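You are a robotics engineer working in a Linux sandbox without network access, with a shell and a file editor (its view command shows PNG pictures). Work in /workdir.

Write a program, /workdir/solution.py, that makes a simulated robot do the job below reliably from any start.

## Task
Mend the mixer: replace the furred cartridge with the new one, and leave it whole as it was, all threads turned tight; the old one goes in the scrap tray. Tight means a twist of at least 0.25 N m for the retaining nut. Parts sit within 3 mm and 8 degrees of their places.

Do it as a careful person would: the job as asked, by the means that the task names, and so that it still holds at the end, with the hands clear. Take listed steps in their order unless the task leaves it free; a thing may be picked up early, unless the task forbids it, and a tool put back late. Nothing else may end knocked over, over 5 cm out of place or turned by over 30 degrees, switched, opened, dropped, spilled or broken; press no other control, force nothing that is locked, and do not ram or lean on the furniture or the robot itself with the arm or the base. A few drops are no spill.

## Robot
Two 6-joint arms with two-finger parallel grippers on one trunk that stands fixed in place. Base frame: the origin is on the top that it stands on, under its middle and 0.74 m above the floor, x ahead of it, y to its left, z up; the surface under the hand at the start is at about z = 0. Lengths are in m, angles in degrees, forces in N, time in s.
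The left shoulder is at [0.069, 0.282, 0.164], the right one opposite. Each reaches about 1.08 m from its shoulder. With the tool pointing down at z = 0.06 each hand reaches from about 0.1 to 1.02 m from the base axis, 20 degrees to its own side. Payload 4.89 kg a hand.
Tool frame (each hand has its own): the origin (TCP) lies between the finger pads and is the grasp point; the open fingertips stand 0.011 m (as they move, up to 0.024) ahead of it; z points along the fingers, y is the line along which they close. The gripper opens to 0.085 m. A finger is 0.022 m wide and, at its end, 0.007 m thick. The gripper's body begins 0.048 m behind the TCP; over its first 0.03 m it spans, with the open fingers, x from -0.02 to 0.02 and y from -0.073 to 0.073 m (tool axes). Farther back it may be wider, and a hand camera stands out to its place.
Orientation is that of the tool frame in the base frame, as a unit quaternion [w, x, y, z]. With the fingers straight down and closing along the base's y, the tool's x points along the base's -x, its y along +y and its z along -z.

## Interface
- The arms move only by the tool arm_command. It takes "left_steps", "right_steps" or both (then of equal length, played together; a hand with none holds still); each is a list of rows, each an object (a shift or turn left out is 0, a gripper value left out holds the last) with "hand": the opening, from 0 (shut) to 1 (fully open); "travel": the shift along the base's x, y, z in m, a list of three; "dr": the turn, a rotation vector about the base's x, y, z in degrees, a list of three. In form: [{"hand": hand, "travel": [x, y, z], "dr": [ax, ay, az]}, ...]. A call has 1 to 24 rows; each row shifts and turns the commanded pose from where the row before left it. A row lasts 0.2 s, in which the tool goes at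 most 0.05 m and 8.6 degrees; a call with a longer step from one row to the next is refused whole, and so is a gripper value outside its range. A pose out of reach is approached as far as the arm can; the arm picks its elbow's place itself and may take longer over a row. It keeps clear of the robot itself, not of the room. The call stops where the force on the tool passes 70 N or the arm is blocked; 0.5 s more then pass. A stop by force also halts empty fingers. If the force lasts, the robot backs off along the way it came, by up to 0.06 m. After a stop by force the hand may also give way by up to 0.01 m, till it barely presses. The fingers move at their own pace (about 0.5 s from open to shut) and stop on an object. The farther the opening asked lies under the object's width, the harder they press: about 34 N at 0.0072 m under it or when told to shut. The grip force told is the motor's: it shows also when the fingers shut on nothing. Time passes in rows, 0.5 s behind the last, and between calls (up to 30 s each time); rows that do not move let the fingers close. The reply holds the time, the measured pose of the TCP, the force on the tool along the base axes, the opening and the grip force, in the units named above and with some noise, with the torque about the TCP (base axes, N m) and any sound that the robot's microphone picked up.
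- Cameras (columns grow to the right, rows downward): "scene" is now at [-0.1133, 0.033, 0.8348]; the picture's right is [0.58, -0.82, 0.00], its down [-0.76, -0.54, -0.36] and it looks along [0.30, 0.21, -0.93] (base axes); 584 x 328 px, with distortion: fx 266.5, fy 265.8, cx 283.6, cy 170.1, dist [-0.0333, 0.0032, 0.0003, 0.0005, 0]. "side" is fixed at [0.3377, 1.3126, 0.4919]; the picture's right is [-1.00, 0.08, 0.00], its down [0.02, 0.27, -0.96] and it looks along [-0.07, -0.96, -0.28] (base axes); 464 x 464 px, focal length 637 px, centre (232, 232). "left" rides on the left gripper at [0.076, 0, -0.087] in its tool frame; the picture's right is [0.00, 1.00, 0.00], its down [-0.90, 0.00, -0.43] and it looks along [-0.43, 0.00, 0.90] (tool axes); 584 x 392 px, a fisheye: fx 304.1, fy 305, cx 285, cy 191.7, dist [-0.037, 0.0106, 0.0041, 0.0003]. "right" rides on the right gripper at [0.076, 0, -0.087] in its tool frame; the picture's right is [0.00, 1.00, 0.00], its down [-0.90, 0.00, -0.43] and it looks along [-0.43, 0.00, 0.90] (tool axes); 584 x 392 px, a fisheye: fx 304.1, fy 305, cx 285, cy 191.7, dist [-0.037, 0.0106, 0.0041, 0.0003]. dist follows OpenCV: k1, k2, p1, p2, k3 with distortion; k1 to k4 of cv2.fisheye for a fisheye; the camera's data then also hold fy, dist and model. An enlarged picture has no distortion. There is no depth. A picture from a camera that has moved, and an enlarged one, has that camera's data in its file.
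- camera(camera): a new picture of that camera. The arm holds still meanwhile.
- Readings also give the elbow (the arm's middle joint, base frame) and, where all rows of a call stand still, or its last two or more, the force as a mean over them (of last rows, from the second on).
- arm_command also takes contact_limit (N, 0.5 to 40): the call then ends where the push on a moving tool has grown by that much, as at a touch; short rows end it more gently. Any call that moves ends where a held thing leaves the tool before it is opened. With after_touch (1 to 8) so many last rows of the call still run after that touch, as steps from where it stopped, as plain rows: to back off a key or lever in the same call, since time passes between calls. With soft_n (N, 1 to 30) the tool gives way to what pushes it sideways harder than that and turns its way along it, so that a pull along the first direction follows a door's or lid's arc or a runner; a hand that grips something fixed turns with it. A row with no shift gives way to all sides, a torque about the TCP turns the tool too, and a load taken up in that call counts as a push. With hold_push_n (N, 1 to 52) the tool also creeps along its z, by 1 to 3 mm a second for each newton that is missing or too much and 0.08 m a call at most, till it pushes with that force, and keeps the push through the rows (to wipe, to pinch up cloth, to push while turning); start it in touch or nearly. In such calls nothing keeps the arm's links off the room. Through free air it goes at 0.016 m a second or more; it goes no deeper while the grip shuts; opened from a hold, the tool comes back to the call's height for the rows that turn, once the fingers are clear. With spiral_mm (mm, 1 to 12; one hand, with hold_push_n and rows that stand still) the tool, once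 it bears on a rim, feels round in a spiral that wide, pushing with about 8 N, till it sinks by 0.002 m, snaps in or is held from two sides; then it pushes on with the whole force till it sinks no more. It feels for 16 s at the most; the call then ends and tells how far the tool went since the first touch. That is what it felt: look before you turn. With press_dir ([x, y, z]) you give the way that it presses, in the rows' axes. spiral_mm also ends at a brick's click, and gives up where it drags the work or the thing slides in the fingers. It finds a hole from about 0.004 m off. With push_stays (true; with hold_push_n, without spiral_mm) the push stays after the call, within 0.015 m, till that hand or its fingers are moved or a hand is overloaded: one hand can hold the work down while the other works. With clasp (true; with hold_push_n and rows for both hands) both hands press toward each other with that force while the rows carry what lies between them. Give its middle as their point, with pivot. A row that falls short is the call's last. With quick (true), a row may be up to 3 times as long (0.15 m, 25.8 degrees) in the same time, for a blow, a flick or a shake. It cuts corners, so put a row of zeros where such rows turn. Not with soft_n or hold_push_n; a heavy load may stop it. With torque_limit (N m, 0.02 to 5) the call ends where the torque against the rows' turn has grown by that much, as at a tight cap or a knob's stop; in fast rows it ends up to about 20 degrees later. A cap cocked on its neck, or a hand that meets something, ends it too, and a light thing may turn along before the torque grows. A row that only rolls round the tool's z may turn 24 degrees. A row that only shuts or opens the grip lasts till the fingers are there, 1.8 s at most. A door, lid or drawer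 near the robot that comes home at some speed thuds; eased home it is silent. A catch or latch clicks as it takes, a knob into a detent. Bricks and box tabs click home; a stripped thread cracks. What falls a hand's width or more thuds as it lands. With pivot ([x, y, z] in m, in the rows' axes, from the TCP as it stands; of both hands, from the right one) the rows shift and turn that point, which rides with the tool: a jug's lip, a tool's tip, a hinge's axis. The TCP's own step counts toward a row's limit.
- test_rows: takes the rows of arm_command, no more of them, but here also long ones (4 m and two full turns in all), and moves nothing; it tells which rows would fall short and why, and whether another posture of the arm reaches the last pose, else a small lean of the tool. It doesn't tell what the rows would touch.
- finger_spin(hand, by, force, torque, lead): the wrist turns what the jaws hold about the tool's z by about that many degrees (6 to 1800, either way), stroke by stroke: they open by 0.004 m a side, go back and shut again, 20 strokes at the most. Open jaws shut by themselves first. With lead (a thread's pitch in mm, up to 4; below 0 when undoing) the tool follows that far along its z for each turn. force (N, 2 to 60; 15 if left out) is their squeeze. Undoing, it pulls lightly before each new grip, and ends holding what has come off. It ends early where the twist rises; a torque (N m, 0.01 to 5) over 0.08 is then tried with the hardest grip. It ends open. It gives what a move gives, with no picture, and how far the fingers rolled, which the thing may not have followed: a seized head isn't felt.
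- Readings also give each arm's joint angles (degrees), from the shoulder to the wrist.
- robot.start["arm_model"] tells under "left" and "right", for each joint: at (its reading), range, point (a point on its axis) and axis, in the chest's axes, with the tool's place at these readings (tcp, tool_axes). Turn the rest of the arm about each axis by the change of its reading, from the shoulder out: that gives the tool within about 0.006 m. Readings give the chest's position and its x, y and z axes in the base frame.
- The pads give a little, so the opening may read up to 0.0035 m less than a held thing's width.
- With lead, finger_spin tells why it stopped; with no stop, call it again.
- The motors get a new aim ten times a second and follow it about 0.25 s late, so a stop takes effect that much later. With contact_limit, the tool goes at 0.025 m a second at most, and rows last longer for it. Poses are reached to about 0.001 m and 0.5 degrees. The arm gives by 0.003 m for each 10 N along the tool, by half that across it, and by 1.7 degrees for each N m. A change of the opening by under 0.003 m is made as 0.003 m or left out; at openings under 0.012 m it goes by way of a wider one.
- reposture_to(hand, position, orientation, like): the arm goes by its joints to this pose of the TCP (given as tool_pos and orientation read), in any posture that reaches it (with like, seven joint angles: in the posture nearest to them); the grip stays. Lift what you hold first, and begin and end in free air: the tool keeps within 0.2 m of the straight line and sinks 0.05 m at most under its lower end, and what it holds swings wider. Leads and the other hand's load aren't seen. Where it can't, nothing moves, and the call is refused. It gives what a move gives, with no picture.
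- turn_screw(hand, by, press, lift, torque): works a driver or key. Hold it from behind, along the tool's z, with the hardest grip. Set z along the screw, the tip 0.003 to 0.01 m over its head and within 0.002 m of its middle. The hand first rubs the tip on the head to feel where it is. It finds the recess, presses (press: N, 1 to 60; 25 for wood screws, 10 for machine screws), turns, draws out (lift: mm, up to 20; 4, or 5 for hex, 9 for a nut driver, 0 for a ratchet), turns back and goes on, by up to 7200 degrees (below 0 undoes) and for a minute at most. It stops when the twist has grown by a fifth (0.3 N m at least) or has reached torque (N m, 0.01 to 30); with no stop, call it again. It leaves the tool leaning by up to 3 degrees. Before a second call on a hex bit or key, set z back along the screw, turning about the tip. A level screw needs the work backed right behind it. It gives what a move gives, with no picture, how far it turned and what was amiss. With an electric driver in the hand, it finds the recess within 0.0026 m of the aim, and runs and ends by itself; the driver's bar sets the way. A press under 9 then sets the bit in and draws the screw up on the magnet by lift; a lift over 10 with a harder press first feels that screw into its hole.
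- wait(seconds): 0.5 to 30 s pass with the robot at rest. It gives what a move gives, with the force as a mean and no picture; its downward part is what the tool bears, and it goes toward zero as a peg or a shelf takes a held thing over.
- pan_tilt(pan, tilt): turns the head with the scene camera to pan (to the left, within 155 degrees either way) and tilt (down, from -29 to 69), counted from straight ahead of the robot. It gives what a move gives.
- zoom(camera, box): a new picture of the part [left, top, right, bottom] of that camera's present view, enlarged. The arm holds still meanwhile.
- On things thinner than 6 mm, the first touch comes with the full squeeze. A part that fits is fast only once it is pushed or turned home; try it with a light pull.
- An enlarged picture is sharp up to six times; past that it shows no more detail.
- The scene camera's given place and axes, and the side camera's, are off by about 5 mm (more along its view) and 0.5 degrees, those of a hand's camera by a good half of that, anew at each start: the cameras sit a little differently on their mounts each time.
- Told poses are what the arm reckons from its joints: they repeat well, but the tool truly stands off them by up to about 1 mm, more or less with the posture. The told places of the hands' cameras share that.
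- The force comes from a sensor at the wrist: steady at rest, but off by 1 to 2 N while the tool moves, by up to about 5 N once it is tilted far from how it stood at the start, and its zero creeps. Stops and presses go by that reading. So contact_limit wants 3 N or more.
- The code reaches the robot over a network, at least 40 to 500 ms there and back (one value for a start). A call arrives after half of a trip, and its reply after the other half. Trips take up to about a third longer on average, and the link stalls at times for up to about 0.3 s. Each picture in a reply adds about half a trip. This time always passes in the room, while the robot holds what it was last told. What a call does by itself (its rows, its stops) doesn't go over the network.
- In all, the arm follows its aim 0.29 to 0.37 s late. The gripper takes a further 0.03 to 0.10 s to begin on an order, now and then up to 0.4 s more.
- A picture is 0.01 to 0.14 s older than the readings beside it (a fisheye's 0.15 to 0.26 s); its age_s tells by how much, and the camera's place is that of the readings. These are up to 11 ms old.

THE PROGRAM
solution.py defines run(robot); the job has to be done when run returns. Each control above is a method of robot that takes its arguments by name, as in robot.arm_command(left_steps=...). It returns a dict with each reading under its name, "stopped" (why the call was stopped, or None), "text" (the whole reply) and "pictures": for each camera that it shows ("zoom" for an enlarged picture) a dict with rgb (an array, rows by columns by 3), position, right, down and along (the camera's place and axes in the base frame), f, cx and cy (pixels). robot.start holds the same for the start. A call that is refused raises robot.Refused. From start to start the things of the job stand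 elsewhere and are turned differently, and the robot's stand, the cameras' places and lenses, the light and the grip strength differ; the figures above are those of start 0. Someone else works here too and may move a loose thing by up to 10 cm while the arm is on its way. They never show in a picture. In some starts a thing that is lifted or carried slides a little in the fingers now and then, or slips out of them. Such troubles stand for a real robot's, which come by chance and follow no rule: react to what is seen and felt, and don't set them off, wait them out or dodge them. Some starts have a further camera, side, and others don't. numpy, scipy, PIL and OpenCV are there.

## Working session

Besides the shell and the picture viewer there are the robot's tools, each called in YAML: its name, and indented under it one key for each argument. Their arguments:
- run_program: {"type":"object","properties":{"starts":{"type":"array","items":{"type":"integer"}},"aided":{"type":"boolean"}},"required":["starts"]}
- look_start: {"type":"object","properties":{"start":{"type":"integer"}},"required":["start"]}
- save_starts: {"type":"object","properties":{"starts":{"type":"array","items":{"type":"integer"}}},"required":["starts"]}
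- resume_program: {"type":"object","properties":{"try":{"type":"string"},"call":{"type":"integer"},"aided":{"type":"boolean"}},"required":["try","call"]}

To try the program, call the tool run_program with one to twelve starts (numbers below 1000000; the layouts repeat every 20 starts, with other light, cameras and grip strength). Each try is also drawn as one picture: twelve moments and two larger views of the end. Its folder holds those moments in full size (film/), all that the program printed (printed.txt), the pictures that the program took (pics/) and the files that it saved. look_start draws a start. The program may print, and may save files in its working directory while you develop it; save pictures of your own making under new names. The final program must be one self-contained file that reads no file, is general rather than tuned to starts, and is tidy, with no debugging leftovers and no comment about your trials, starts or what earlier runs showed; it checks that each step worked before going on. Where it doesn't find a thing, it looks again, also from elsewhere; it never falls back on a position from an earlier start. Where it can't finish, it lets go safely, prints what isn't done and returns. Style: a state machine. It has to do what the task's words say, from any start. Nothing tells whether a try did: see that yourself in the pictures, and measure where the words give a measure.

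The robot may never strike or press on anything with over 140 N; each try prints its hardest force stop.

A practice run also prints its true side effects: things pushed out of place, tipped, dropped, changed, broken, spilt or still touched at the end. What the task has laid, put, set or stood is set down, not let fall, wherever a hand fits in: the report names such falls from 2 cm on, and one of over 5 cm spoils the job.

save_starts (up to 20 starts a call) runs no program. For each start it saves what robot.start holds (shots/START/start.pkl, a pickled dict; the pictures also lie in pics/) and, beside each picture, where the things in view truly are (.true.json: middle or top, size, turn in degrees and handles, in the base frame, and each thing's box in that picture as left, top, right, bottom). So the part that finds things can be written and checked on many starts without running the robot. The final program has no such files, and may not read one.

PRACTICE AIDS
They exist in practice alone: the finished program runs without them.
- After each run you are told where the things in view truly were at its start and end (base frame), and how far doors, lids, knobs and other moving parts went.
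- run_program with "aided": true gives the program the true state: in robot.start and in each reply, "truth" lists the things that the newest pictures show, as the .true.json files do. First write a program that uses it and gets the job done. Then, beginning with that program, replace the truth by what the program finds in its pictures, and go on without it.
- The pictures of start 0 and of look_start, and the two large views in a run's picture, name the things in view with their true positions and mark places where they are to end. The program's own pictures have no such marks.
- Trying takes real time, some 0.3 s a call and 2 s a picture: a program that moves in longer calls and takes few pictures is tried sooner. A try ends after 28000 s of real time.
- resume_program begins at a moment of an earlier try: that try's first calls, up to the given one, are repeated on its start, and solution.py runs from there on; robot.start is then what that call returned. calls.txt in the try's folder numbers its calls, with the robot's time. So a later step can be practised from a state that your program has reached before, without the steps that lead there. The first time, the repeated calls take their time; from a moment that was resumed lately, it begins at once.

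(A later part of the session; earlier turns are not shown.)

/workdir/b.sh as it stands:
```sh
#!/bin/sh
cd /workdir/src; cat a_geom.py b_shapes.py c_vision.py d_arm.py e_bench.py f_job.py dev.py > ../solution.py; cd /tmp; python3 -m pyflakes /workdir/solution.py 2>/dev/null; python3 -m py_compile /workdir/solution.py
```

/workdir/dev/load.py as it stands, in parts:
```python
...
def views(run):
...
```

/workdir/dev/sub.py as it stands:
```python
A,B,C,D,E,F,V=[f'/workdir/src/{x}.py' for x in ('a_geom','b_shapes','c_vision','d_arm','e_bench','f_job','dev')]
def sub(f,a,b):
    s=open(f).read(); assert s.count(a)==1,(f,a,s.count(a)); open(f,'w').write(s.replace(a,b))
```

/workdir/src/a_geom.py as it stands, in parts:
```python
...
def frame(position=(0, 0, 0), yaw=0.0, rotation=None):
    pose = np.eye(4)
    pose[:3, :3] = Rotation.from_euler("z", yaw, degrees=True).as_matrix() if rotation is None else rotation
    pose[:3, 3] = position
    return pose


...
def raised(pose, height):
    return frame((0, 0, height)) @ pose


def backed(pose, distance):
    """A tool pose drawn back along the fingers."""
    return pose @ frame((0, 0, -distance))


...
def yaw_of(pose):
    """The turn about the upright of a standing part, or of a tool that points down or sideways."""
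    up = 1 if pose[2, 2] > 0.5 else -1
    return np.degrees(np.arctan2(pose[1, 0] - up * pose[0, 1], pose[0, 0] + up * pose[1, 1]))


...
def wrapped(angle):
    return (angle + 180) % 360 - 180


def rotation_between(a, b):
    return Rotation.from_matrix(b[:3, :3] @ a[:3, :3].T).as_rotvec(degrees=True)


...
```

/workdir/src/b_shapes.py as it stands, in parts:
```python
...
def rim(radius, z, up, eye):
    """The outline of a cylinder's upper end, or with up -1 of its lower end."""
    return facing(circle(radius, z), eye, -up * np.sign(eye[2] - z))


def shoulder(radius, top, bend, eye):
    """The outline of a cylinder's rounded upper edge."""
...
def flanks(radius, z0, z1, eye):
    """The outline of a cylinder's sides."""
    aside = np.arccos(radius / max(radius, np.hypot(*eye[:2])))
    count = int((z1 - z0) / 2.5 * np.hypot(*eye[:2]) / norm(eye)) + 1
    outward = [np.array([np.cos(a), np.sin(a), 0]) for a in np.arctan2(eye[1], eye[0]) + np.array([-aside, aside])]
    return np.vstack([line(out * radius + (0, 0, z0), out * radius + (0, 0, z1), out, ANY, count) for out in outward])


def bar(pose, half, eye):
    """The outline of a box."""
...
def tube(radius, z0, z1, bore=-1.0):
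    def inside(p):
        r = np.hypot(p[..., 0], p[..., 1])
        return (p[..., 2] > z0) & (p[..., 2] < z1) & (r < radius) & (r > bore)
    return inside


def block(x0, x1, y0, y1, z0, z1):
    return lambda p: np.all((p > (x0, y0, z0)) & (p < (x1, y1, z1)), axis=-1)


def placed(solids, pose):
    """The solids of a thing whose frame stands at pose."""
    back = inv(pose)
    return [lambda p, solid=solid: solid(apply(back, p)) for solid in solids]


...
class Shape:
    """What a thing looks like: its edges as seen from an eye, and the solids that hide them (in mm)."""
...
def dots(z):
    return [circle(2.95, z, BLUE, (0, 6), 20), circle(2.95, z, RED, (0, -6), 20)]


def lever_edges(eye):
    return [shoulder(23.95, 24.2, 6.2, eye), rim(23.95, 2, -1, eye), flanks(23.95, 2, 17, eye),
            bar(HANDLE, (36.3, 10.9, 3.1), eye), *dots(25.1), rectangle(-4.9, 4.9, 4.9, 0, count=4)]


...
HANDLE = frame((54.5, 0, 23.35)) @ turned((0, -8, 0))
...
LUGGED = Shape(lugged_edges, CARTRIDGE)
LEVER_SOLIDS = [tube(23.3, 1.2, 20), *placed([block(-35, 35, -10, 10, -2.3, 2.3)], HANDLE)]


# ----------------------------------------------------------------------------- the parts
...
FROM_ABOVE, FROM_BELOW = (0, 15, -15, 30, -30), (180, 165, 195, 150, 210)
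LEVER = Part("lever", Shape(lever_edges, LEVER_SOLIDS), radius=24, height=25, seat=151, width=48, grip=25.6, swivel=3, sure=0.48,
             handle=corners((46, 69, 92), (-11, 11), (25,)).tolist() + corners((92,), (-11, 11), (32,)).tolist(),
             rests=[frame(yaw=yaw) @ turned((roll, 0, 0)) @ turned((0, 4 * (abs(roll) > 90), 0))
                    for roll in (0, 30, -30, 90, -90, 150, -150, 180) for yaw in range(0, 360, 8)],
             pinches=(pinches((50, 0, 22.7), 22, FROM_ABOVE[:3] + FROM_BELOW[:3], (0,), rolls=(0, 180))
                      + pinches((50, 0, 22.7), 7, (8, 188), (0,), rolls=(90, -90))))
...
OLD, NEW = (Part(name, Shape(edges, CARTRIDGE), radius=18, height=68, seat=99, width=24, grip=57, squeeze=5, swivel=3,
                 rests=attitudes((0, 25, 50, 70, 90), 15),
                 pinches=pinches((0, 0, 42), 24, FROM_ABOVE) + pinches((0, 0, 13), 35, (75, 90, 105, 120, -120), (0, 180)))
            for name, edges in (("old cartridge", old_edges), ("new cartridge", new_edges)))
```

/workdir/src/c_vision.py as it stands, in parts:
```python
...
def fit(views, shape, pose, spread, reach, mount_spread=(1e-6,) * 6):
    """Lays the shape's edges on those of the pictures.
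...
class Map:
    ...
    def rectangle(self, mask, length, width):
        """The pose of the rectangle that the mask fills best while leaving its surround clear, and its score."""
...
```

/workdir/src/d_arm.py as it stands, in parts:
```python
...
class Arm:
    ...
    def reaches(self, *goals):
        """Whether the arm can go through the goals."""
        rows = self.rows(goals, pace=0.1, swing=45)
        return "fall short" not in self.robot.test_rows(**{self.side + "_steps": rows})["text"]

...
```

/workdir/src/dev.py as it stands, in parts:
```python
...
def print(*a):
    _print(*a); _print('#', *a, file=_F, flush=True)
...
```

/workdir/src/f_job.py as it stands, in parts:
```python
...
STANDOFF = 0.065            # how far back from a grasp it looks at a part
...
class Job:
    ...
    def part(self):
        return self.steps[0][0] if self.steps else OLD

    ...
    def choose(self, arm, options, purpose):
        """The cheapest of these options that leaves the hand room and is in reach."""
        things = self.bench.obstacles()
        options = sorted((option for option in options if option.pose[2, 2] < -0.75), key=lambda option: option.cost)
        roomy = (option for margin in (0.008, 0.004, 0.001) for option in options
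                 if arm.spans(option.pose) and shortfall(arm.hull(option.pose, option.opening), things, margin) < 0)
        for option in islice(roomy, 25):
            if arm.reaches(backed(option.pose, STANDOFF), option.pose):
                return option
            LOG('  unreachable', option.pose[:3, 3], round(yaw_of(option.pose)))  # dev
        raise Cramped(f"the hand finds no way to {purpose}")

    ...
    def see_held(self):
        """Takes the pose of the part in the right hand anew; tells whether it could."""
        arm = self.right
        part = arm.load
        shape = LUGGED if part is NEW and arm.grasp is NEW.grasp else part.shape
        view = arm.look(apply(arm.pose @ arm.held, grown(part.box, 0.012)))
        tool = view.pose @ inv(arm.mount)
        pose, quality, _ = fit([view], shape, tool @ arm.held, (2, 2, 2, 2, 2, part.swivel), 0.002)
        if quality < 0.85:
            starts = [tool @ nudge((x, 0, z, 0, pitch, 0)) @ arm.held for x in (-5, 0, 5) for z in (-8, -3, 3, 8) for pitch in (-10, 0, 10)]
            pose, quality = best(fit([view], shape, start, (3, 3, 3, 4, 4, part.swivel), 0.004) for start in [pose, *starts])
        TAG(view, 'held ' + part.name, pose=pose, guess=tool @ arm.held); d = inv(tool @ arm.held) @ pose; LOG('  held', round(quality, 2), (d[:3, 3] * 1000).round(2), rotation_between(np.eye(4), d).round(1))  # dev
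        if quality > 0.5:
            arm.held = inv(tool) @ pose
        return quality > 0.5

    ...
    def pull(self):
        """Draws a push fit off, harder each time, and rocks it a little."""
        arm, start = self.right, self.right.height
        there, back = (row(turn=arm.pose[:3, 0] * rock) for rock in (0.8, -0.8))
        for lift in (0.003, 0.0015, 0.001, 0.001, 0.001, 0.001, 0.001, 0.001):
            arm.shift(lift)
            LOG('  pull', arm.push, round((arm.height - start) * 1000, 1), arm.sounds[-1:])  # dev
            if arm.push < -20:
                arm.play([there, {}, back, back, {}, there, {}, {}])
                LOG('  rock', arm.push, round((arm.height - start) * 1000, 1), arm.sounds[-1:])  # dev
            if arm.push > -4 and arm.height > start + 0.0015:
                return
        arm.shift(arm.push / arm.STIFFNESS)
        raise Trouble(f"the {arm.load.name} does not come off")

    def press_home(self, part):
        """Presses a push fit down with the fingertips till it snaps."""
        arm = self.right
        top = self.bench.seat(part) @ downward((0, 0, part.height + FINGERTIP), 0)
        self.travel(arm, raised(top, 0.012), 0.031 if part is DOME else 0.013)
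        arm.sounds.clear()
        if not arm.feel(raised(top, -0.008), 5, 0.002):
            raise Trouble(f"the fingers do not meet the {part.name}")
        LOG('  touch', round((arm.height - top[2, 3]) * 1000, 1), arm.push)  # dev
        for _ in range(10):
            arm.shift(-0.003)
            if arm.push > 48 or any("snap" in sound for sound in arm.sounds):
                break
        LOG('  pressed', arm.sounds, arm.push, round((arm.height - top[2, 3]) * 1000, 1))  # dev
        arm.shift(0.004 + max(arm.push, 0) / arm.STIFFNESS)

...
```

View /workdir/v/a.png

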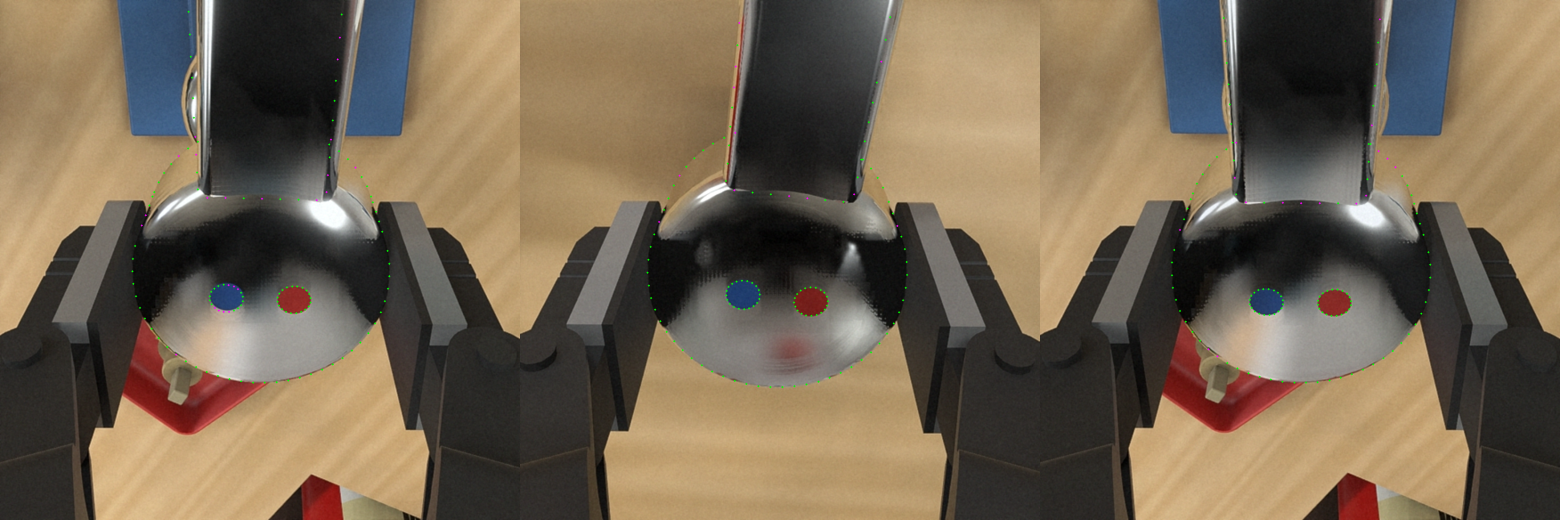

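```bash
cd /workdir/dev; cat > lv.py <<'E'
from load import *
for run in sys.argv[1:]:
  for v in [v for v in views(run) if v.tag=='held lever']:
    g=v.meta['guess']; out=[]
    if (inv(v.tool)@g)[2,2]>-.9: continue
    for y in (0,-3,3,-6,6):
        p,q,_=fit([v],LEVER.shape,g@frame(yaw=y),(2,2,2,2,2,3),.002)
        r=rotation_between(np.eye(4),inv(g)@p); out.append(f"{q:.2f}:{r[2]:+.1f}/{r[1]:+.1f}")
    t=v.truth.get('tap lever')
    print(run,v.meta['n'],' '.join(out), 'true', round(wrapped(t['yaw']-90-yaw_of(g)),1) if t else '')
E
python3 lv.py 034_start40 034_start41 034_start42 033_start2 033_start3 033_start18 029_start13 029_start14
```

```text
034_start40 39 0.93:+0.8/-0.1 0.93:-0.3/-0.2 0.93:+0.8/-0.1 0.92:-0.4/-0.2 0.89:+1.4/-0.3 true 
034_start40 276 0.88:-0.8/+2.3 0.89:-3.3/+2.7 0.71:+0.9/+1.6 0.90:-4.2/+2.6 0.67:+6.9/+0.1 true 
034_start40 289 0.92:-5.5/+2.6 0.93:-5.8/+2.6 0.69:-1.7/+1.3 0.97:-6.0/+2.5 0.66:+5.2/-0.6 true 
034_start40 304 0.89:-0.3/+0.4 0.90:-2.0/+0.4 0.89:+0.0/+0.4 0.82:-2.2/+0.3 0.86:+0.2/+0.4 true 
034_start41 40 0.91:+0.6/+0.3 0.94:-0.8/+0.3 0.91:+0.6/+0.4 0.93:-0.8/+0.3 0.89:+1.3/+0.3 true 
034_start41 278 0.94:+0.0/+0.2 0.94:-1.4/+0.2 0.93:+0.7/+0.3 0.93:-1.6/+0.2 0.90:+1.4/+0.2 true 
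034_start42 38 0.91:-0.2/+0.0 0.92:-0.7/+0.1 0.92:+0.7/-0.0 0.94:-0.9/+0.0 0.93:+0.8/+0.0 true 
034_start42 253 0.91:+0.0/+0.3 0.93:-0.9/+0.3 0.91:+1.5/+0.4 0.91:-1.2/+0.3 0.87:+1.9/+0.3 true 
033_start2 433 0.90:-0.1/+0.4 0.94:-2.1/+0.3 0.90:+0.5/+0.5 0.94:-2.1/+0.4 0.90:+1.1/+0.3 true -1.1
033_start3 417 0.91:+1.1/+0.7 0.91:-1.4/-0.0 0.84:+1.4/-0.1 0.94:-1.5/-0.2 0.83:+3.2/-0.4 true 0.0
033_start3 432 0.92:-0.4/+0.4 0.93:-1.7/+0.4 0.86:+0.5/+0.5 0.94:-2.0/+0.4 0.91:-0.1/+0.5 true -0.6
033_start18 442 0.85:-0.4/-0.3 0.88:-1.2/-0.4 0.85:+1.7/-0.3 0.82:-2.9/-0.7 0.84:+3.5/-0.7 true -0.0
033_start18 457 0.92:-0.5/+0.1 0.92:-0.5/+0.1 0.94:+1.5/+0.1 0.89:-2.1/+0.0 0.93:+1.6/+0.1 true 0.7
029_start13 35 0.94:+0.3/+0.3 0.87:-1.1/+0.3 0.92:+0.5/+0.2 0.88:-1.3/+0.1 0.88:+1.3/+0.2 true -0.4
029_start13 247 0.94:-0.5/+0.0 0.90:-1.8/-0.0 0.91:+0.1/+0.2 0.90:-1.8/+0.0 0.91:+0.2/+0.1 true -0.8
029_start14 35 0.93:+0.4/-0.4 0.94:-0.3/-0.6 0.92:+0.4/-0.4 0.91:-1.0/-0.5 0.87:+1.1/-0.5 true -0.2
029_start14 276 0.90:-0.1/+0.5 0.94:-1.5/+0.3 0.91:+0.5/+0.4 0.94:-1.5/+0.3 0.89:+1.5/+0.2 true -0.4
```

```bash
cd /workdir/dev; cat > lv.py <<'E'
from load import *
HUB=Shape(lambda eye:[shoulder(23.95, 24.2, 6.2, eye), rim(23.95, 2, -1, eye), flanks(23.95, 2, 17, eye),*dots(25.1)],LEVER_SOLIDS)
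for run in sys.argv[1:]:
  for v in [v for v in views(run) if v.tag=='held lever']:
    g=v.meta['guess']; out=[]
    if (inv(v.tool)@g)[2,2]>-.9: continue
    for y in (0,-6,6):
        p,q,_=fit([v],HUB,g@frame(yaw=y),(2,2,2,2,2,6),.002)
        d=inv(g)@p; r=rotation_between(np.eye(4),d); out.append(f"{q:.2f}:{r[2]:+.1f}/{r[1]:+.1f}")
    t=v.truth.get('tap lever')
    print(run,v.meta['n'],' '.join(out), (d[:3,3]*1000).round(1), 'true', round(wrapped(t['yaw']-90-yaw_of(g)),1) if t else '')
E
python3 lv.py 034_start40 034_start41 033_start2 033_start3 033_start18 029_start13 029_start14 029_start15
```

```text
034_start40 39 0.98:+0.3/-0.3 0.98:+0.3/-0.3 0.98:+0.4/-0.3 [-0.5 -0.  -0. ] true 
034_start40 276 0.94:-3.2/+2.7 0.94:-3.3/+2.7 0.94:-3.1/+2.7 [-0.1 -0.  -0.5] true 
034_start40 289 0.96:-6.3/+2.6 0.96:-6.4/+2.6 0.96:-6.3/+2.6 [-0.9  0.1 -0.5] true 
034_start40 304 0.94:-1.0/+0.5 0.94:-1.0/+0.5 0.94:-0.9/+0.5 [ 0.4 -0.   0.1] true 
034_start41 40 0.97:+0.0/+0.3 0.97:-0.1/+0.3 0.97:+0.1/+0.3 [-0.2 -0.   1. ] true 
034_start41 278 0.99:-0.4/+0.3 0.99:-0.5/+0.3 0.99:-0.3/+0.3 [ 0.7 -0.1 -0.4] true 
033_start2 433 1.00:-1.2/+0.4 1.00:-1.2/+0.4 1.00:-1.1/+0.4 [-0.2  0.1  0.1] true -1.1
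033_start3 417 0.98:-0.1/-0.2 0.98:-0.2/-0.2 0.98:-0.0/-0.2 [ 0.2 -0.3  2.2] true 0.0
033_start3 432 0.97:-1.2/+0.5 0.97:-1.3/+0.5 0.97:-1.1/+0.5 [ 0.2 -0.1  0.4] true -0.6
033_start18 442 0.97:+0.1/-0.3 0.97:+0.1/-0.3 0.97:+0.2/-0.3 [-0.1 -0.1 -0.2] true -0.0
033_start18 457 1.00:+0.4/+0.2 1.00:+0.3/+0.2 1.00:+0.4/+0.2 [-0.1  0.1  0.4] true 0.7
029_start13 35 0.97:-0.1/+0.2 0.97:-0.2/+0.2 0.97:-0.1/+0.2 [ 0.5 -0.  -0.3] true -0.4
029_start13 247 0.98:-0.9/+0.2 0.98:-0.9/+0.2 0.98:-0.8/+0.2 [ 0.7 -0.   0.5] true -0.8
029_start14 35 0.99:-0.0/-0.5 0.99:-0.1/-0.5 0.99:+0.0/-0.5 [ 0.5 -0.1 -0.3] true -0.2
029_start14 276 0.99:-0.6/+0.5 0.99:-0.6/+0.5 0.99:-0.5/+0.5 [-0.1 -0.   0. ] true -0.4
029_start15 33 0.99:-0.1/+0.4 0.99:-0.1/+0.4 0.99:+0.0/+0.4 [-0.1 -0.1  0.2] true -0.1
029_start15 251 0.98:+1.4/+0.3 0.99:+1.4/+0.3 0.97:+1.5/+0.3 [-0.8 -0.2 -0.9] true 2.1
```

```bash
cd /workdir; for r in runs/02[3-9]* runs/03*; do [ -f $r/trace.txt ] && { echo -n "$(basename $r | sed 's/_start/:/') "; grep '^#' $r/trace.txt | awk '/^# ==/{st=$3} /^# +(pull|rock)/{f=-$3; if (f>m[st]) m[st]=f} /pressed/{for(i=1;i<=NF;i++) if ($i ~ /\]$/) p[st]=$(i+1)} END{printf "L%d D%d pL%d pD%d | ", m["lever"], m["dome"], p["lever"], p["dome"]}'; }; done; echo
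cd dev; python3 - <<'E'
from sub import *
sub(B,'''def lever_edges(eye):
    return [shoulder(23.95, 24.2, 6.2, eye), rim(23.95, 2, -1, eye), flanks(23.95, 2, 17, eye),
            bar(HANDLE, (36.3, 10.9, 3.1), eye), *dots(25.1), rectangle(-4.9, 4.9, 4.9, 0, count=4)]
''','''def hub_edges(eye):
    return [shoulder(23.95, 24.2, 6.2, eye), rim(23.95, 2, -1, eye), flanks(23.95, 2, 17, eye), *dots(25.1)]


def lever_edges(eye):
    return [*hub_edges(eye), bar(HANDLE, (36.3, 10.9, 3.1), eye), rectangle(-4.9, 4.9, 4.9, 0, count=4)]
''')
sub(B,'''LEVER_SOLIDS = [tube(23.3, 1.2, 20), *placed([block(-35, 35, -10, 10, -2.3, 2.3)], HANDLE)]
''','''LEVER_SOLIDS = [tube(23.3, 1.2, 20), *placed([block(-35, 35, -10, 10, -2.3, 2.3)], HANDLE)]
HUB = Shape(hub_edges, LEVER_SOLIDS)
''')
sub(B,"grip=25.6, swivel=3,","grip=25.6, swivel=5,")
sub(F,'''        shape = LUGGED if part is NEW and arm.grasp is NEW.grasp else part.shape
''','''        shape = {NEW: LUGGED, LEVER: HUB}.get(part, part.shape) if arm.grasp is part.grasp else part.shape
''')
sub(F,"if arm.push > -4 and arm.height > start + 0.0015:","if arm.push > -10 and arm.height > start + 0.0015:")
sub(F,"if arm.reaches(backed(option.pose, STANDOFF), option.pose):","if arm.reaches(backed(option.pose, STANDOFF), raised(option.pose, -0.02)):")
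E
```

```text
023:7 L0 D0 pL0 pD0 | 024:0 L15 D18 pL0 pD116 | 024:1 L17 D11 pL0 pD0 | 024:2 L22 D10 pL0 pD116 | 024:7 L22 D19 pL0 pD0 | 025:1 L0 D0 pL0 pD0 | 026:1 L19 D6 pL144 pD115 | 026:3 L16 D6 pL150 pD115 | 026:4 L19 D5 pL146 pD115 | 026:5 L22 D18 pL0 pD0 | 026:6 L11 D12 pL145 pD115 | 026:7 L21 D9 pL146 pD115 | 027:10 L0 D0 pL0 pD0 | 027:11 L0 D0 pL0 pD0 | 027:2 L0 D0 pL0 pD0 | 027:3 L0 D0 pL0 pD0 | 027:4 L0 D0 pL0 pD0 | 027:7 L0 D0 pL0 pD0 | 027:8 L0 D0 pL0 pD0 | 027:9 L0 D0 pL0 pD0 | 028:1 L19 D16 pL35 pD20 | 029:13 L18 D0 pL39 pD12 | 029:14 L19 D13 pL38 pD18 | 029:15 L19 D14 pL28 pD21 | 029:17 L22 D18 pL0 pD0 | 029:18 L0 D0 pL0 pD0 | 029:8 L19 D0 pL0 pD0 | 030:18 L15 D18 pL0 pD0 | 030:4 L18 D20 pL0 pD0 | 030:9 L17 D19 pL0 pD0 | 031:18 L12 D0 pL0 pD0 | 031:2 L22 D0 pL0 pD0 | 031:3 L12 D0 pL0 pD0 | 031:6 L15 D13 pL0 pD0 | 033:18 L15 D19 pL26 pD17 | 033:2 L18 D9 pL43 pD11 | 033:3 L10 D13 pL21 pD13 | 034:37 L16 D16 pL35 pD19 | 034:40 L18 D9 pL44 pD24 | 034:41 L18 D12 pL35 pD21 | 034:42 L22 D9 pL46 pD18 | 
```

```bash
cd /workdir/dev; python3 - <<'E'
from sub import *
sub(F,"if arm.push > 48 or","if arm.push > 52 or")
E
cd ..; ./b.sh; cat > sm.sh <<'E'
#!/bin/sh
# one line per run: forces, rises, lowest qualities
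for r in /workdir/runs/$1*; do echo -n "$(basename $r): "; grep '^#' $r/trace.txt | sed 's/\[ */[/g' | awk '/^# ==/{st=$3; ph=$4} /^# +(pull|rock)/{f=-$3; if (f>m[st]) m[st]=f} /pressed/{for(i=1;i<=NF;i++) if ($i ~ /\]$/) p[st]=$(i+1); if ($0 !~ /snap/) ns=ns" NOSNAP-"st} /^# +tight/{t=$3} /^# +(seated|held|loose|lug|mixer|finish|scrap) /{if (!($2 in q) || $3<q[$2]) {q[$2]=$3; w[$2]=st}} /^# +seated/{if (ph=="on") {z=$6; sub(/\]/,"",z); rise[st]=z}} /^# cal/{c=$3} END{printf "pull %d %d press %d %d tight %s cal %s rise", m["lever"], m["dome"], p["lever"], p["dome"], t, c; for (k in rise) printf " %s%.1f", substr(k,1,2), rise[k]; printf " q"; for (k in q) printf " %s%.2f(%s)", substr(k,1,2), q[k], substr(w[k],1,2); print ns}'; done
E
chmod +x sm.sh; ./sm.sh 034
```

```text
034_start37: pull 16 16 press 35 19 tight 0.43 cal 0.97 rise nu0.4 ri0.4 le0.2 do0.1 q sc0.90(ol) fi0.87(ol) lo0.72(le) lu0.90(ne) se0.78(ri) he0.83(ne) mi0.74(le)
034_start40: pull 18 9 press 44 24 tight 0.53 cal 0.95 rise nu0.9 ri0.0 le0.1 do0.8 q sc0.90(ol) fi0.86(ol) lo0.72(le) lu0.90(ne) se0.87(le) he0.81(ne) mi0.70(le)
034_start41: pull 18 12 press 35 21 tight 0.53 cal 0.94 rise nu0.8 ri0.5 le0.4 do0.2 q sc0.90(ol) fi0.78(ol) lo0.70(le) lu0.97(ne) se0.79(do) he0.83(ne) mi0.76(le)
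034_start42: pull 22 9 press 46 18 tight 0.44 cal 0.95 rise nu-0.1 ri0.4 le0.6 do0.1 q sc0.90(ol) fi0.84(ol) lo0.81(ne) lu0.92(ne) se0.87(ol) he0.82(ne) mi0.75(le)
```

run_program:
  starts: [45,46,47,49,50,51,52,56,59,61]

```text
start 45: the program ran to its end; ended at 674 s after 334 calls; force stops 0; side effects: none; picture: runs/035_start45/film.png
truly, at the start (base frame, m): guest room mixer middle [0.199, 0.091, 0.064], turned -82.0 degrees; new cartridge middle [0.308, 0.402, 0.038], turned -122.0 degrees; dome cover middle [0.223, 0.095, 0.131], turned -82.0 degrees; tap lever middle [0.189, 0.09, 0.167], turned -82.0 degrees; scrap top [0.297, -0.192, 0.004], turned -97.0 degrees; plant bay light switch middle [0.46, -0.455, 0.344], turned to 18.0 degrees (shut 0.0, open 18.0); mixer leaflet middle [0.557, 0.447, 0.133], turned -95.0 degrees; scrap tray middle [0.297, -0.192, 0.015], turned -97.0 degrees
truly, at the end (base frame, m): guest room mixer middle [0.199, 0.091, 0.064], turned -83.0 degrees; new cartridge middle [0.222, 0.095, 0.133], turned -78.0 degrees; dome cover middle [0.222, 0.094, 0.131], turned -82.0 degrees; tap lever middle [0.189, 0.089, 0.168], turned -81.0 degrees; furred cartridge middle [0.294, -0.193, 0.038], turned -90.0 degrees; scrap top [0.297, -0.192, 0.004], turned -97.0 degrees; scrap tray middle [0.297, -0.192, 0.015], turned -97.0 degrees; plant bay light switch middle [0.46, -0.455, 0.344], turned to 18.0 degrees (shut 0.0, open 18.0); tape carton middle [0.26, -0.36, 0.021], turned -79.0 degrees; shampoo miniature middle [0.0, -0.26, 0.009], turned -91.0 degrees
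truly, parts that move: plant bay light switch turns from 0 (shut) to 18 (open) degrees: 18 at the start, 18 to 18 on the way, 18 at the end
Trouble: the lever has slipped from the fingers
Trouble: the ring has slipped from the fingers
The mixer is mended.

start 46: the program ran to its end; ended at 504 s after 276 calls; force stops 0; side effects: none; picture: runs/035_start46/film.png
truly, at the start (base frame, m): guest room mixer middle [0.224, -0.001, 0.064], turned -122.0 degrees; new cartridge middle [0.256, 0.309, 0.038], turned -72.0 degrees; dome cover middle [0.244, -0.014, 0.131], turned -122.0 degrees; tap lever middle [0.216, 0.004, 0.167], turned -122.0 degrees; scrap top [0.363, -0.214, 0.004], turned -113.0 degrees; plant bay light switch middle [0.46, -0.505, 0.344], turned to 18.0 degrees (shut 0.0, open 18.0); scrap tray middle [0.363, -0.214, 0.015], turned -113.0 degrees; tape carton middle [0.26, -0.41, 0.021], turned -79.0 degrees
truly, at the end (base frame, m): guest room mixer middle [0.223, -0.003, 0.064], turned -124.0 degrees; new cartridge middle [0.243, -0.015, 0.133], turned -124.0 degrees; dome cover middle [0.243, -0.016, 0.131], turned -124.0 degrees; tap lever middle [0.215, 0.003, 0.167], turned -124.0 degrees; furred cartridge middle [0.363, -0.216, 0.038], turned -90.0 degrees; scrap top [0.363, -0.214, 0.004], turned -113.0 degrees; scrap tray middle [0.363, -0.214, 0.015], turned -113.0 degrees; plant bay light switch middle [0.46, -0.505, 0.344], turned to 18.0 degrees (shut 0.0, open 18.0); tape carton middle [0.26, -0.41, 0.021], turned -79.0 degrees
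truly, parts that move: plant bay light switch turns from 0 (shut) to 18 (open) degrees: 18 at the start, 18 to 18 on the way, 18 at the end
The mixer is mended.

start 47: the program ran to its end; ended at 428 s after 289 calls; force stops 0; side effects: mx worn was dropped, not set down; picture: runs/035_start47/film.png
truly, at the start (base frame, m): guest room mixer middle [0.223, 0.057, 0.064], turned -95.0 degrees; new cartridge middle [0.281, 0.402, 0.038], turned -75.0 degrees; dome cover middle [0.247, 0.055, 0.131], turned -95.0 degrees; tap lever middle [0.214, 0.058, 0.167], turned -95.0 degrees; scrap top [0.309, -0.146, 0.004], turned -56.0 degrees; plant bay light switch middle [0.46, -0.455, 0.344], turned to 18.0 degrees (shut 0.0, open 18.0); mixer leaflet middle [0.557, 0.447, 0.133], turned -94.0 degrees; scrap tray middle [0.309, -0.146, 0.015], turned -56.0 degrees
truly, at the end (base frame, m): guest room mixer middle [0.224, 0.056, 0.064], turned -96.0 degrees; new cartridge middle [0.247, 0.054, 0.133], turned -95.0 degrees; dome cover middle [0.248, 0.054, 0.131], turned -95.0 degrees; tap lever middle [0.214, 0.057, 0.165], turned -95.0 degrees; furred cartridge middle [0.307, -0.147, 0.021], turned 90.0 degrees; scrap top [0.31, -0.147, 0.004], turned -56.0 degrees; scrap tray middle [0.31, -0.147, 0.015], turned -56.0 degrees; plant bay light switch middle [0.46, -0.455, 0.344], turned to 18.0 degrees (shut 0.0, open 18.0); tape carton middle [0.26, -0.36, 0.021], turned -79.0 degrees
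truly, parts that move: plant bay light switch turns from 0 (shut) to 18 (open) degrees: 18 at the start, 18 to 18 on the way, 18 at the end; teal welcome box back wall turns from 90 (shut) to 0 (open) degrees: -0 at the start, -0 to -0 on the way, -0 at the end; teal welcome box front wall turns from 90 (shut) to 0 (open) degrees: -0 at the start, -0 to -0 on the way, -0 at the end; teal welcome box wall top turns from 90 (shut) to 0 (open) degrees: 0 at the start, 0 to 0 on the way, 0 at the end; teal welcome box lid turns from 90 (shut) to 0 (open) degrees: -0 at the start, -0 to -0 on the way, -0 at the end; teal welcome box inner wall turns from 90 (shut) to 0 (open) degrees: 0 at the start, 0 to 0 on the way, 0 at the end
Trouble: the old cartridge has slipped from the fingers
The mixer is mended.

start 49: the program ran to its end; ended at 466 s after 285 calls; force stops 0; side effects: none; picture: runs/035_start49/film.png
truly, at the start (base frame, m): guest room mixer middle [0.198, 0.141, 0.064], turned -109.0 degrees; new cartridge middle [0.278, 0.386, 0.038], turned -114.0 degrees; dome cover middle [0.221, 0.133, 0.131], turned -109.0 degrees; tap lever middle [0.189, 0.144, 0.167], turned -109.0 degrees; scrap top [0.305, -0.125, 0.004], turned -122.0 degrees; mixer leaflet middle [0.554, 0.389, 0.133], turned -89.0 degrees; scrap tray middle [0.305, -0.125, 0.015], turned -122.0 degrees; plant bay light switch middle [0.46, -0.455, 0.344], turned to 18.0 degrees (shut 0.0, open 18.0)
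truly, at the end (base frame, m): guest room mixer middle [0.199, 0.14, 0.064], turned -109.0 degrees; new cartridge middle [0.22, 0.133, 0.133], turned -110.0 degrees; dome cover middle [0.221, 0.133, 0.131], turned -109.0 degrees; tap lever middle [0.189, 0.143, 0.167], turned -108.0 degrees; furred cartridge middle [0.303, -0.124, 0.038], turned -93.0 degrees; scrap top [0.305, -0.125, 0.004], turned -122.0 degrees; scrap tray middle [0.305, -0.125, 0.015], turned -122.0 degrees; plant bay light switch middle [0.46, -0.455, 0.344], turned to 18.0 degrees (shut 0.0, open 18.0); tape carton middle [0.26, -0.36, 0.021], turned -79.0 degrees
truly, parts that move: plant bay light switch turns from 0 (shut) to 18 (open) degrees: 18 at the start, 18 to 18 on the way, 18 at the end
Trouble: the nut has slipped from the fingers
The mixer is mended.

start 50: the program ran to its end; ended at 462 s after 327 calls; force stops 0; side effects: none; picture: runs/035_start50/film.png
truly, at the start (base frame, m): guest room mixer middle [0.187, 0.034, 0.064], turned -62.0 degrees; new cartridge middle [0.235, 0.283, 0.038], turned -88.0 degrees; dome cover middle [0.208, 0.045, 0.131], turned -62.0 degrees; tap lever middle [0.179, 0.029, 0.167], turned -62.0 degrees; scrap top [0.279, -0.214, 0.004], turned -74.0 degrees; plant bay light switch middle [0.41, -0.505, 0.344], turned to 18.0 degrees (shut 0.0, open 18.0); mixer leaflet middle [0.435, 0.408, 0.133], turned -89.0 degrees
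truly, at the end (base frame, m): guest room mixer middle [0.187, 0.033, 0.064], turned -62.0 degrees; new cartridge middle [0.207, 0.044, 0.133], turned -62.0 degrees; dome cover middle [0.209, 0.044, 0.131], turned -62.0 degrees; tap lever middle [0.179, 0.028, 0.167], turned -62.0 degrees; furred cartridge middle [0.279, -0.216, 0.038], turned -90.0 degrees; scrap top [0.279, -0.214, 0.004], turned -74.0 degrees; scrap tray middle [0.279, -0.214, 0.015], turned -74.0 degrees; plant bay light switch middle [0.41, -0.505, 0.344], turned to 18.0 degrees (shut 0.0, open 18.0); tape carton middle [0.21, -0.41, 0.021], turned -79.0 degrees
truly, parts that move: plant bay light switch turns from 0 (shut) to 18 (open) degrees: 18 at the start, 18 to 18 on the way, 18 at the end
Trouble: the new cartridge does not go on
Trouble: the fingers have missed the ring
The mixer is mended.

start 51: the program ran to its end; ended at 465 s after 299 calls; force stops 0; side effects: none; picture: runs/035_start51/film.png
truly, at the start (base frame, m): guest room mixer middle [0.22, 0.069, 0.064], turned -122.0 degrees; new cartridge middle [0.275, 0.292, 0.038], turned -97.0 degrees; dome cover middle [0.24, 0.056, 0.131], turned -122.0 degrees; tap lever middle [0.211, 0.074, 0.167], turned -122.0 degrees; scrap top [0.372, -0.158, 0.004], turned -101.0 degrees; plant bay light switch middle [0.46, -0.455, 0.344], turned to 18.0 degrees (shut 0.0, open 18.0); mixer leaflet middle [0.522, 0.439, 0.133], turned -78.0 degrees; scrap tray middle [0.372, -0.158, 0.015], turned -101.0 degrees; tape carton middle [0.26, -0.36, 0.021], turned -79.0 degrees
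truly, at the end (base frame, m): guest room mixer middle [0.22, 0.068, 0.064], turned -123.0 degrees; new cartridge middle [0.239, 0.056, 0.133], turned -123.0 degrees; dome cover middle [0.24, 0.055, 0.131], turned -123.0 degrees; tap lever middle [0.212, 0.074, 0.167], turned -123.0 degrees; furred cartridge middle [0.37, -0.16, 0.038], turned -90.0 degrees; scrap top [0.372, -0.158, 0.004], turned -101.0 degrees; scrap tray middle [0.372, -0.158, 0.015], turned -101.0 degrees; plant bay light switch middle [0.46, -0.455, 0.344], turned to 18.0 degrees (shut 0.0, open 18.0); tape carton middle [0.26, -0.36, 0.021], turned -79.0 degrees
truly, parts that move: plant bay light switch turns from 0 (shut) to 18 (open) degrees: 18 at the start, 18 to 18 on the way, 18 at the end; teal welcome box front wall turns from 90 (shut) to 0 (open) degrees: -0 at the start, -0 to -0 on the way, -0 at the end; teal welcome box inner wall turns from 90 (shut) to 0 (open) degrees: 0 at the start, 0 to 0 on the way, 0 at the end
Trouble: the fingers met something on their way to the new cartridge
The mixer is mended.

start 52: the program ran to its end; ended at 411 s after 269 calls; force stops 0; side effects: none; picture: runs/035_start52/film.png
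truly, at the start (base frame, m): guest room mixer middle [0.241, 0.05, 0.064], turned -53.0 degrees; new cartridge middle [0.267, 0.355, 0.038], turned -122.0 degrees; dome cover middle [0.26, 0.064, 0.131], turned -53.0 degrees; tap lever middle [0.233, 0.044, 0.167], turned -53.0 degrees; scrap top [0.332, -0.163, 0.004], turned -86.0 degrees; plant bay light switch middle [0.46, -0.455, 0.344], turned to 18.0 degrees (shut 0.0, open 18.0); mixer leaflet middle [0.483, 0.428, 0.133], turned -88.0 degrees; scrap tray middle [0.332, -0.163, 0.015], turned -86.0 degrees
truly, at the end (base frame, m): guest room mixer middle [0.241, 0.05, 0.064], turned -54.0 degrees; new cartridge middle [0.259, 0.064, 0.133], turned -54.0 degrees; dome cover middle [0.26, 0.064, 0.131], turned -54.0 degrees; tap lever middle [0.233, 0.044, 0.168], turned -53.0 degrees; furred cartridge middle [0.328, -0.164, 0.038], turned -90.0 degrees; scrap top [0.332, -0.163, 0.004], turned -86.0 degrees; scrap tray middle [0.332, -0.163, 0.015], turned -86.0 degrees; plant bay light switch middle [0.46, -0.455, 0.344], turned to 18.0 degrees (shut 0.0, open 18.0); tape carton middle [0.26, -0.36, 0.021], turned -79.0 degrees
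truly, parts that move: plant bay light switch turns from 0 (shut) to 18 (open) degrees: 18 at the start, 18 to 18 on the way, 18 at the end
The mixer is mended.

start 56: the program ran to its end; ended at 483 s after 274 calls; force stops 0; side effects: none; picture: runs/035_start56/film.png
truly, at the start (base frame, m): guest room mixer middle [0.198, 0.057, 0.064], turned -21.0 degrees; new cartridge middle [0.322, 0.308, 0.038], turned -91.0 degrees; dome cover middle [0.207, 0.079, 0.131], turned -21.0 degrees; tap lever middle [0.195, 0.047, 0.167], turned -21.0 degrees; scrap top [0.307, -0.173, 0.004], turned -108.0 degrees; mixer leaflet middle [0.539, 0.403, 0.133], turned -79.0 degrees; plant bay light switch middle [0.46, -0.455, 0.344], turned to 18.0 degrees (shut 0.0, open 18.0); scrap tray middle [0.307, -0.173, 0.015], turned -108.0 degrees
truly, at the end (base frame, m): guest room mixer middle [0.198, 0.056, 0.064], turned -21.0 degrees; new cartridge middle [0.207, 0.078, 0.133], turned -20.0 degrees; dome cover middle [0.207, 0.079, 0.131], turned -22.0 degrees; tap lever middle [0.195, 0.047, 0.167], turned -21.0 degrees; furred cartridge middle [0.307, -0.171, 0.038], turned -90.0 degrees; scrap top [0.307, -0.173, 0.004], turned -108.0 degrees; scrap tray middle [0.307, -0.173, 0.015], turned -108.0 degrees; plant bay light switch middle [0.46, -0.455, 0.344], turned to 18.0 degrees (shut 0.0, open 18.0); tape carton middle [0.26, -0.36, 0.021], turned -79.0 degrees
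truly, parts that move: plant bay light switch turns from 0 (shut) to 18 (open) degrees: 18 at the start, 18 to 18 on the way, 18 at the end
The mixer is mended.

start 59: the program ran to its end; ended at 1355 s after 727 calls; force stops 0; side effects: none; picture: runs/035_start59/film.png
truly, at the start (base frame, m): guest room mixer middle [0.204, 0.204, 0.064], turned -89.0 degrees; new cartridge middle [0.317, 0.392, 0.038], turned -104.0 degrees; dome cover middle [0.228, 0.205, 0.131], turned -89.0 degrees; tap lever middle [0.194, 0.204, 0.167], turned -89.0 degrees; scrap top [0.306, -0.184, 0.004], turned -66.0 degrees; spares tray middle [0.318, 0.392, 0.006], turned -104.0 degrees; mixer leaflet middle [0.524, 0.397, 0.133], turned -85.0 degrees
truly, at the end (base frame, m): guest room mixer middle [0.204, 0.204, 0.064], turned -89.0 degrees; new cartridge middle [0.228, 0.205, 0.133], turned -88.0 degrees; thrust ring middle [0.229, 0.205, 0.133], turned -88.0 degrees; retaining nut middle [0.189, 0.411, 0.024], turned 156.0 degrees; dome cover middle [0.424, 0.069, 0.016], turned -90.0 degrees; tap lever middle [0.264, 0.02, 0.016], turned -90.0 degrees; scrap top [0.306, -0.184, 0.004], turned -66.0 degrees; spares tray middle [0.318, 0.392, 0.006], turned -104.0 degrees; mixer leaflet middle [0.524, 0.397, 0.133], turned -85.0 degrees
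truly, parts that move: plant bay light switch turns from 0 (shut) to 18 (open) degrees: 18 at the start, 18 to 18 on the way, 18 at the end
Trouble: the nut has slipped from the fingers
Trouble: the right arm fell short
Trouble: the right arm fell short
Trouble: the nut is not to be found
Trouble: the right arm fell short
Trouble: the right arm fell short
Trouble: the right arm fell short
Trouble: the right arm fell short
Not done: put the nut on, put the dome on, put the lever on

start 61: the program ran to its end; ended at 407 s after 274 calls; force stops 0; side effects: none; picture: runs/035_start61/film.png
truly, at the start (base frame, m): guest room mixer middle [0.233, 0.008, 0.064], turned -94.0 degrees; new cartridge middle [0.205, 0.232, 0.038], turned -98.0 degrees; dome cover middle [0.257, 0.007, 0.131], turned -94.0 degrees; tap lever middle [0.223, 0.009, 0.167], turned -94.0 degrees; scrap top [0.25, -0.311, 0.004], turned -85.0 degrees; plant bay light switch middle [0.41, -0.555, 0.344], turned to 18.0 degrees (shut 0.0, open 18.0); mixer leaflet middle [0.497, 0.277, 0.133], turned -90.0 degrees
truly, at the end (base frame, m): guest room mixer middle [0.233, 0.007, 0.064], turned -94.0 degrees; new cartridge middle [0.256, 0.005, 0.133], turned -94.0 degrees; dome cover middle [0.257, 0.005, 0.131], turned -94.0 degrees; tap lever middle [0.223, 0.008, 0.167], turned -94.0 degrees; furred cartridge middle [0.268, -0.31, 0.038], turned -90.0 degrees; scrap top [0.25, -0.311, 0.004], turned -85.0 degrees; plant bay light switch middle [0.41, -0.555, 0.344], turned to 18.0 degrees (shut 0.0, open 18.0); scrap tray middle [0.25, -0.311, 0.015], turned -85.0 degrees; tape carton middle [0.21, -0.46, 0.021], turned -79.0 degrees; shampoo miniature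 middle [-0.05, -0.36, 0.009], turned -91.0 degrees
truly, parts that move: plant bay light switch turns from 0 (shut) to 18 (open) degrees: 18 at the start, 18 to 18 on the way, 18 at the end
The mixer is mended.
```

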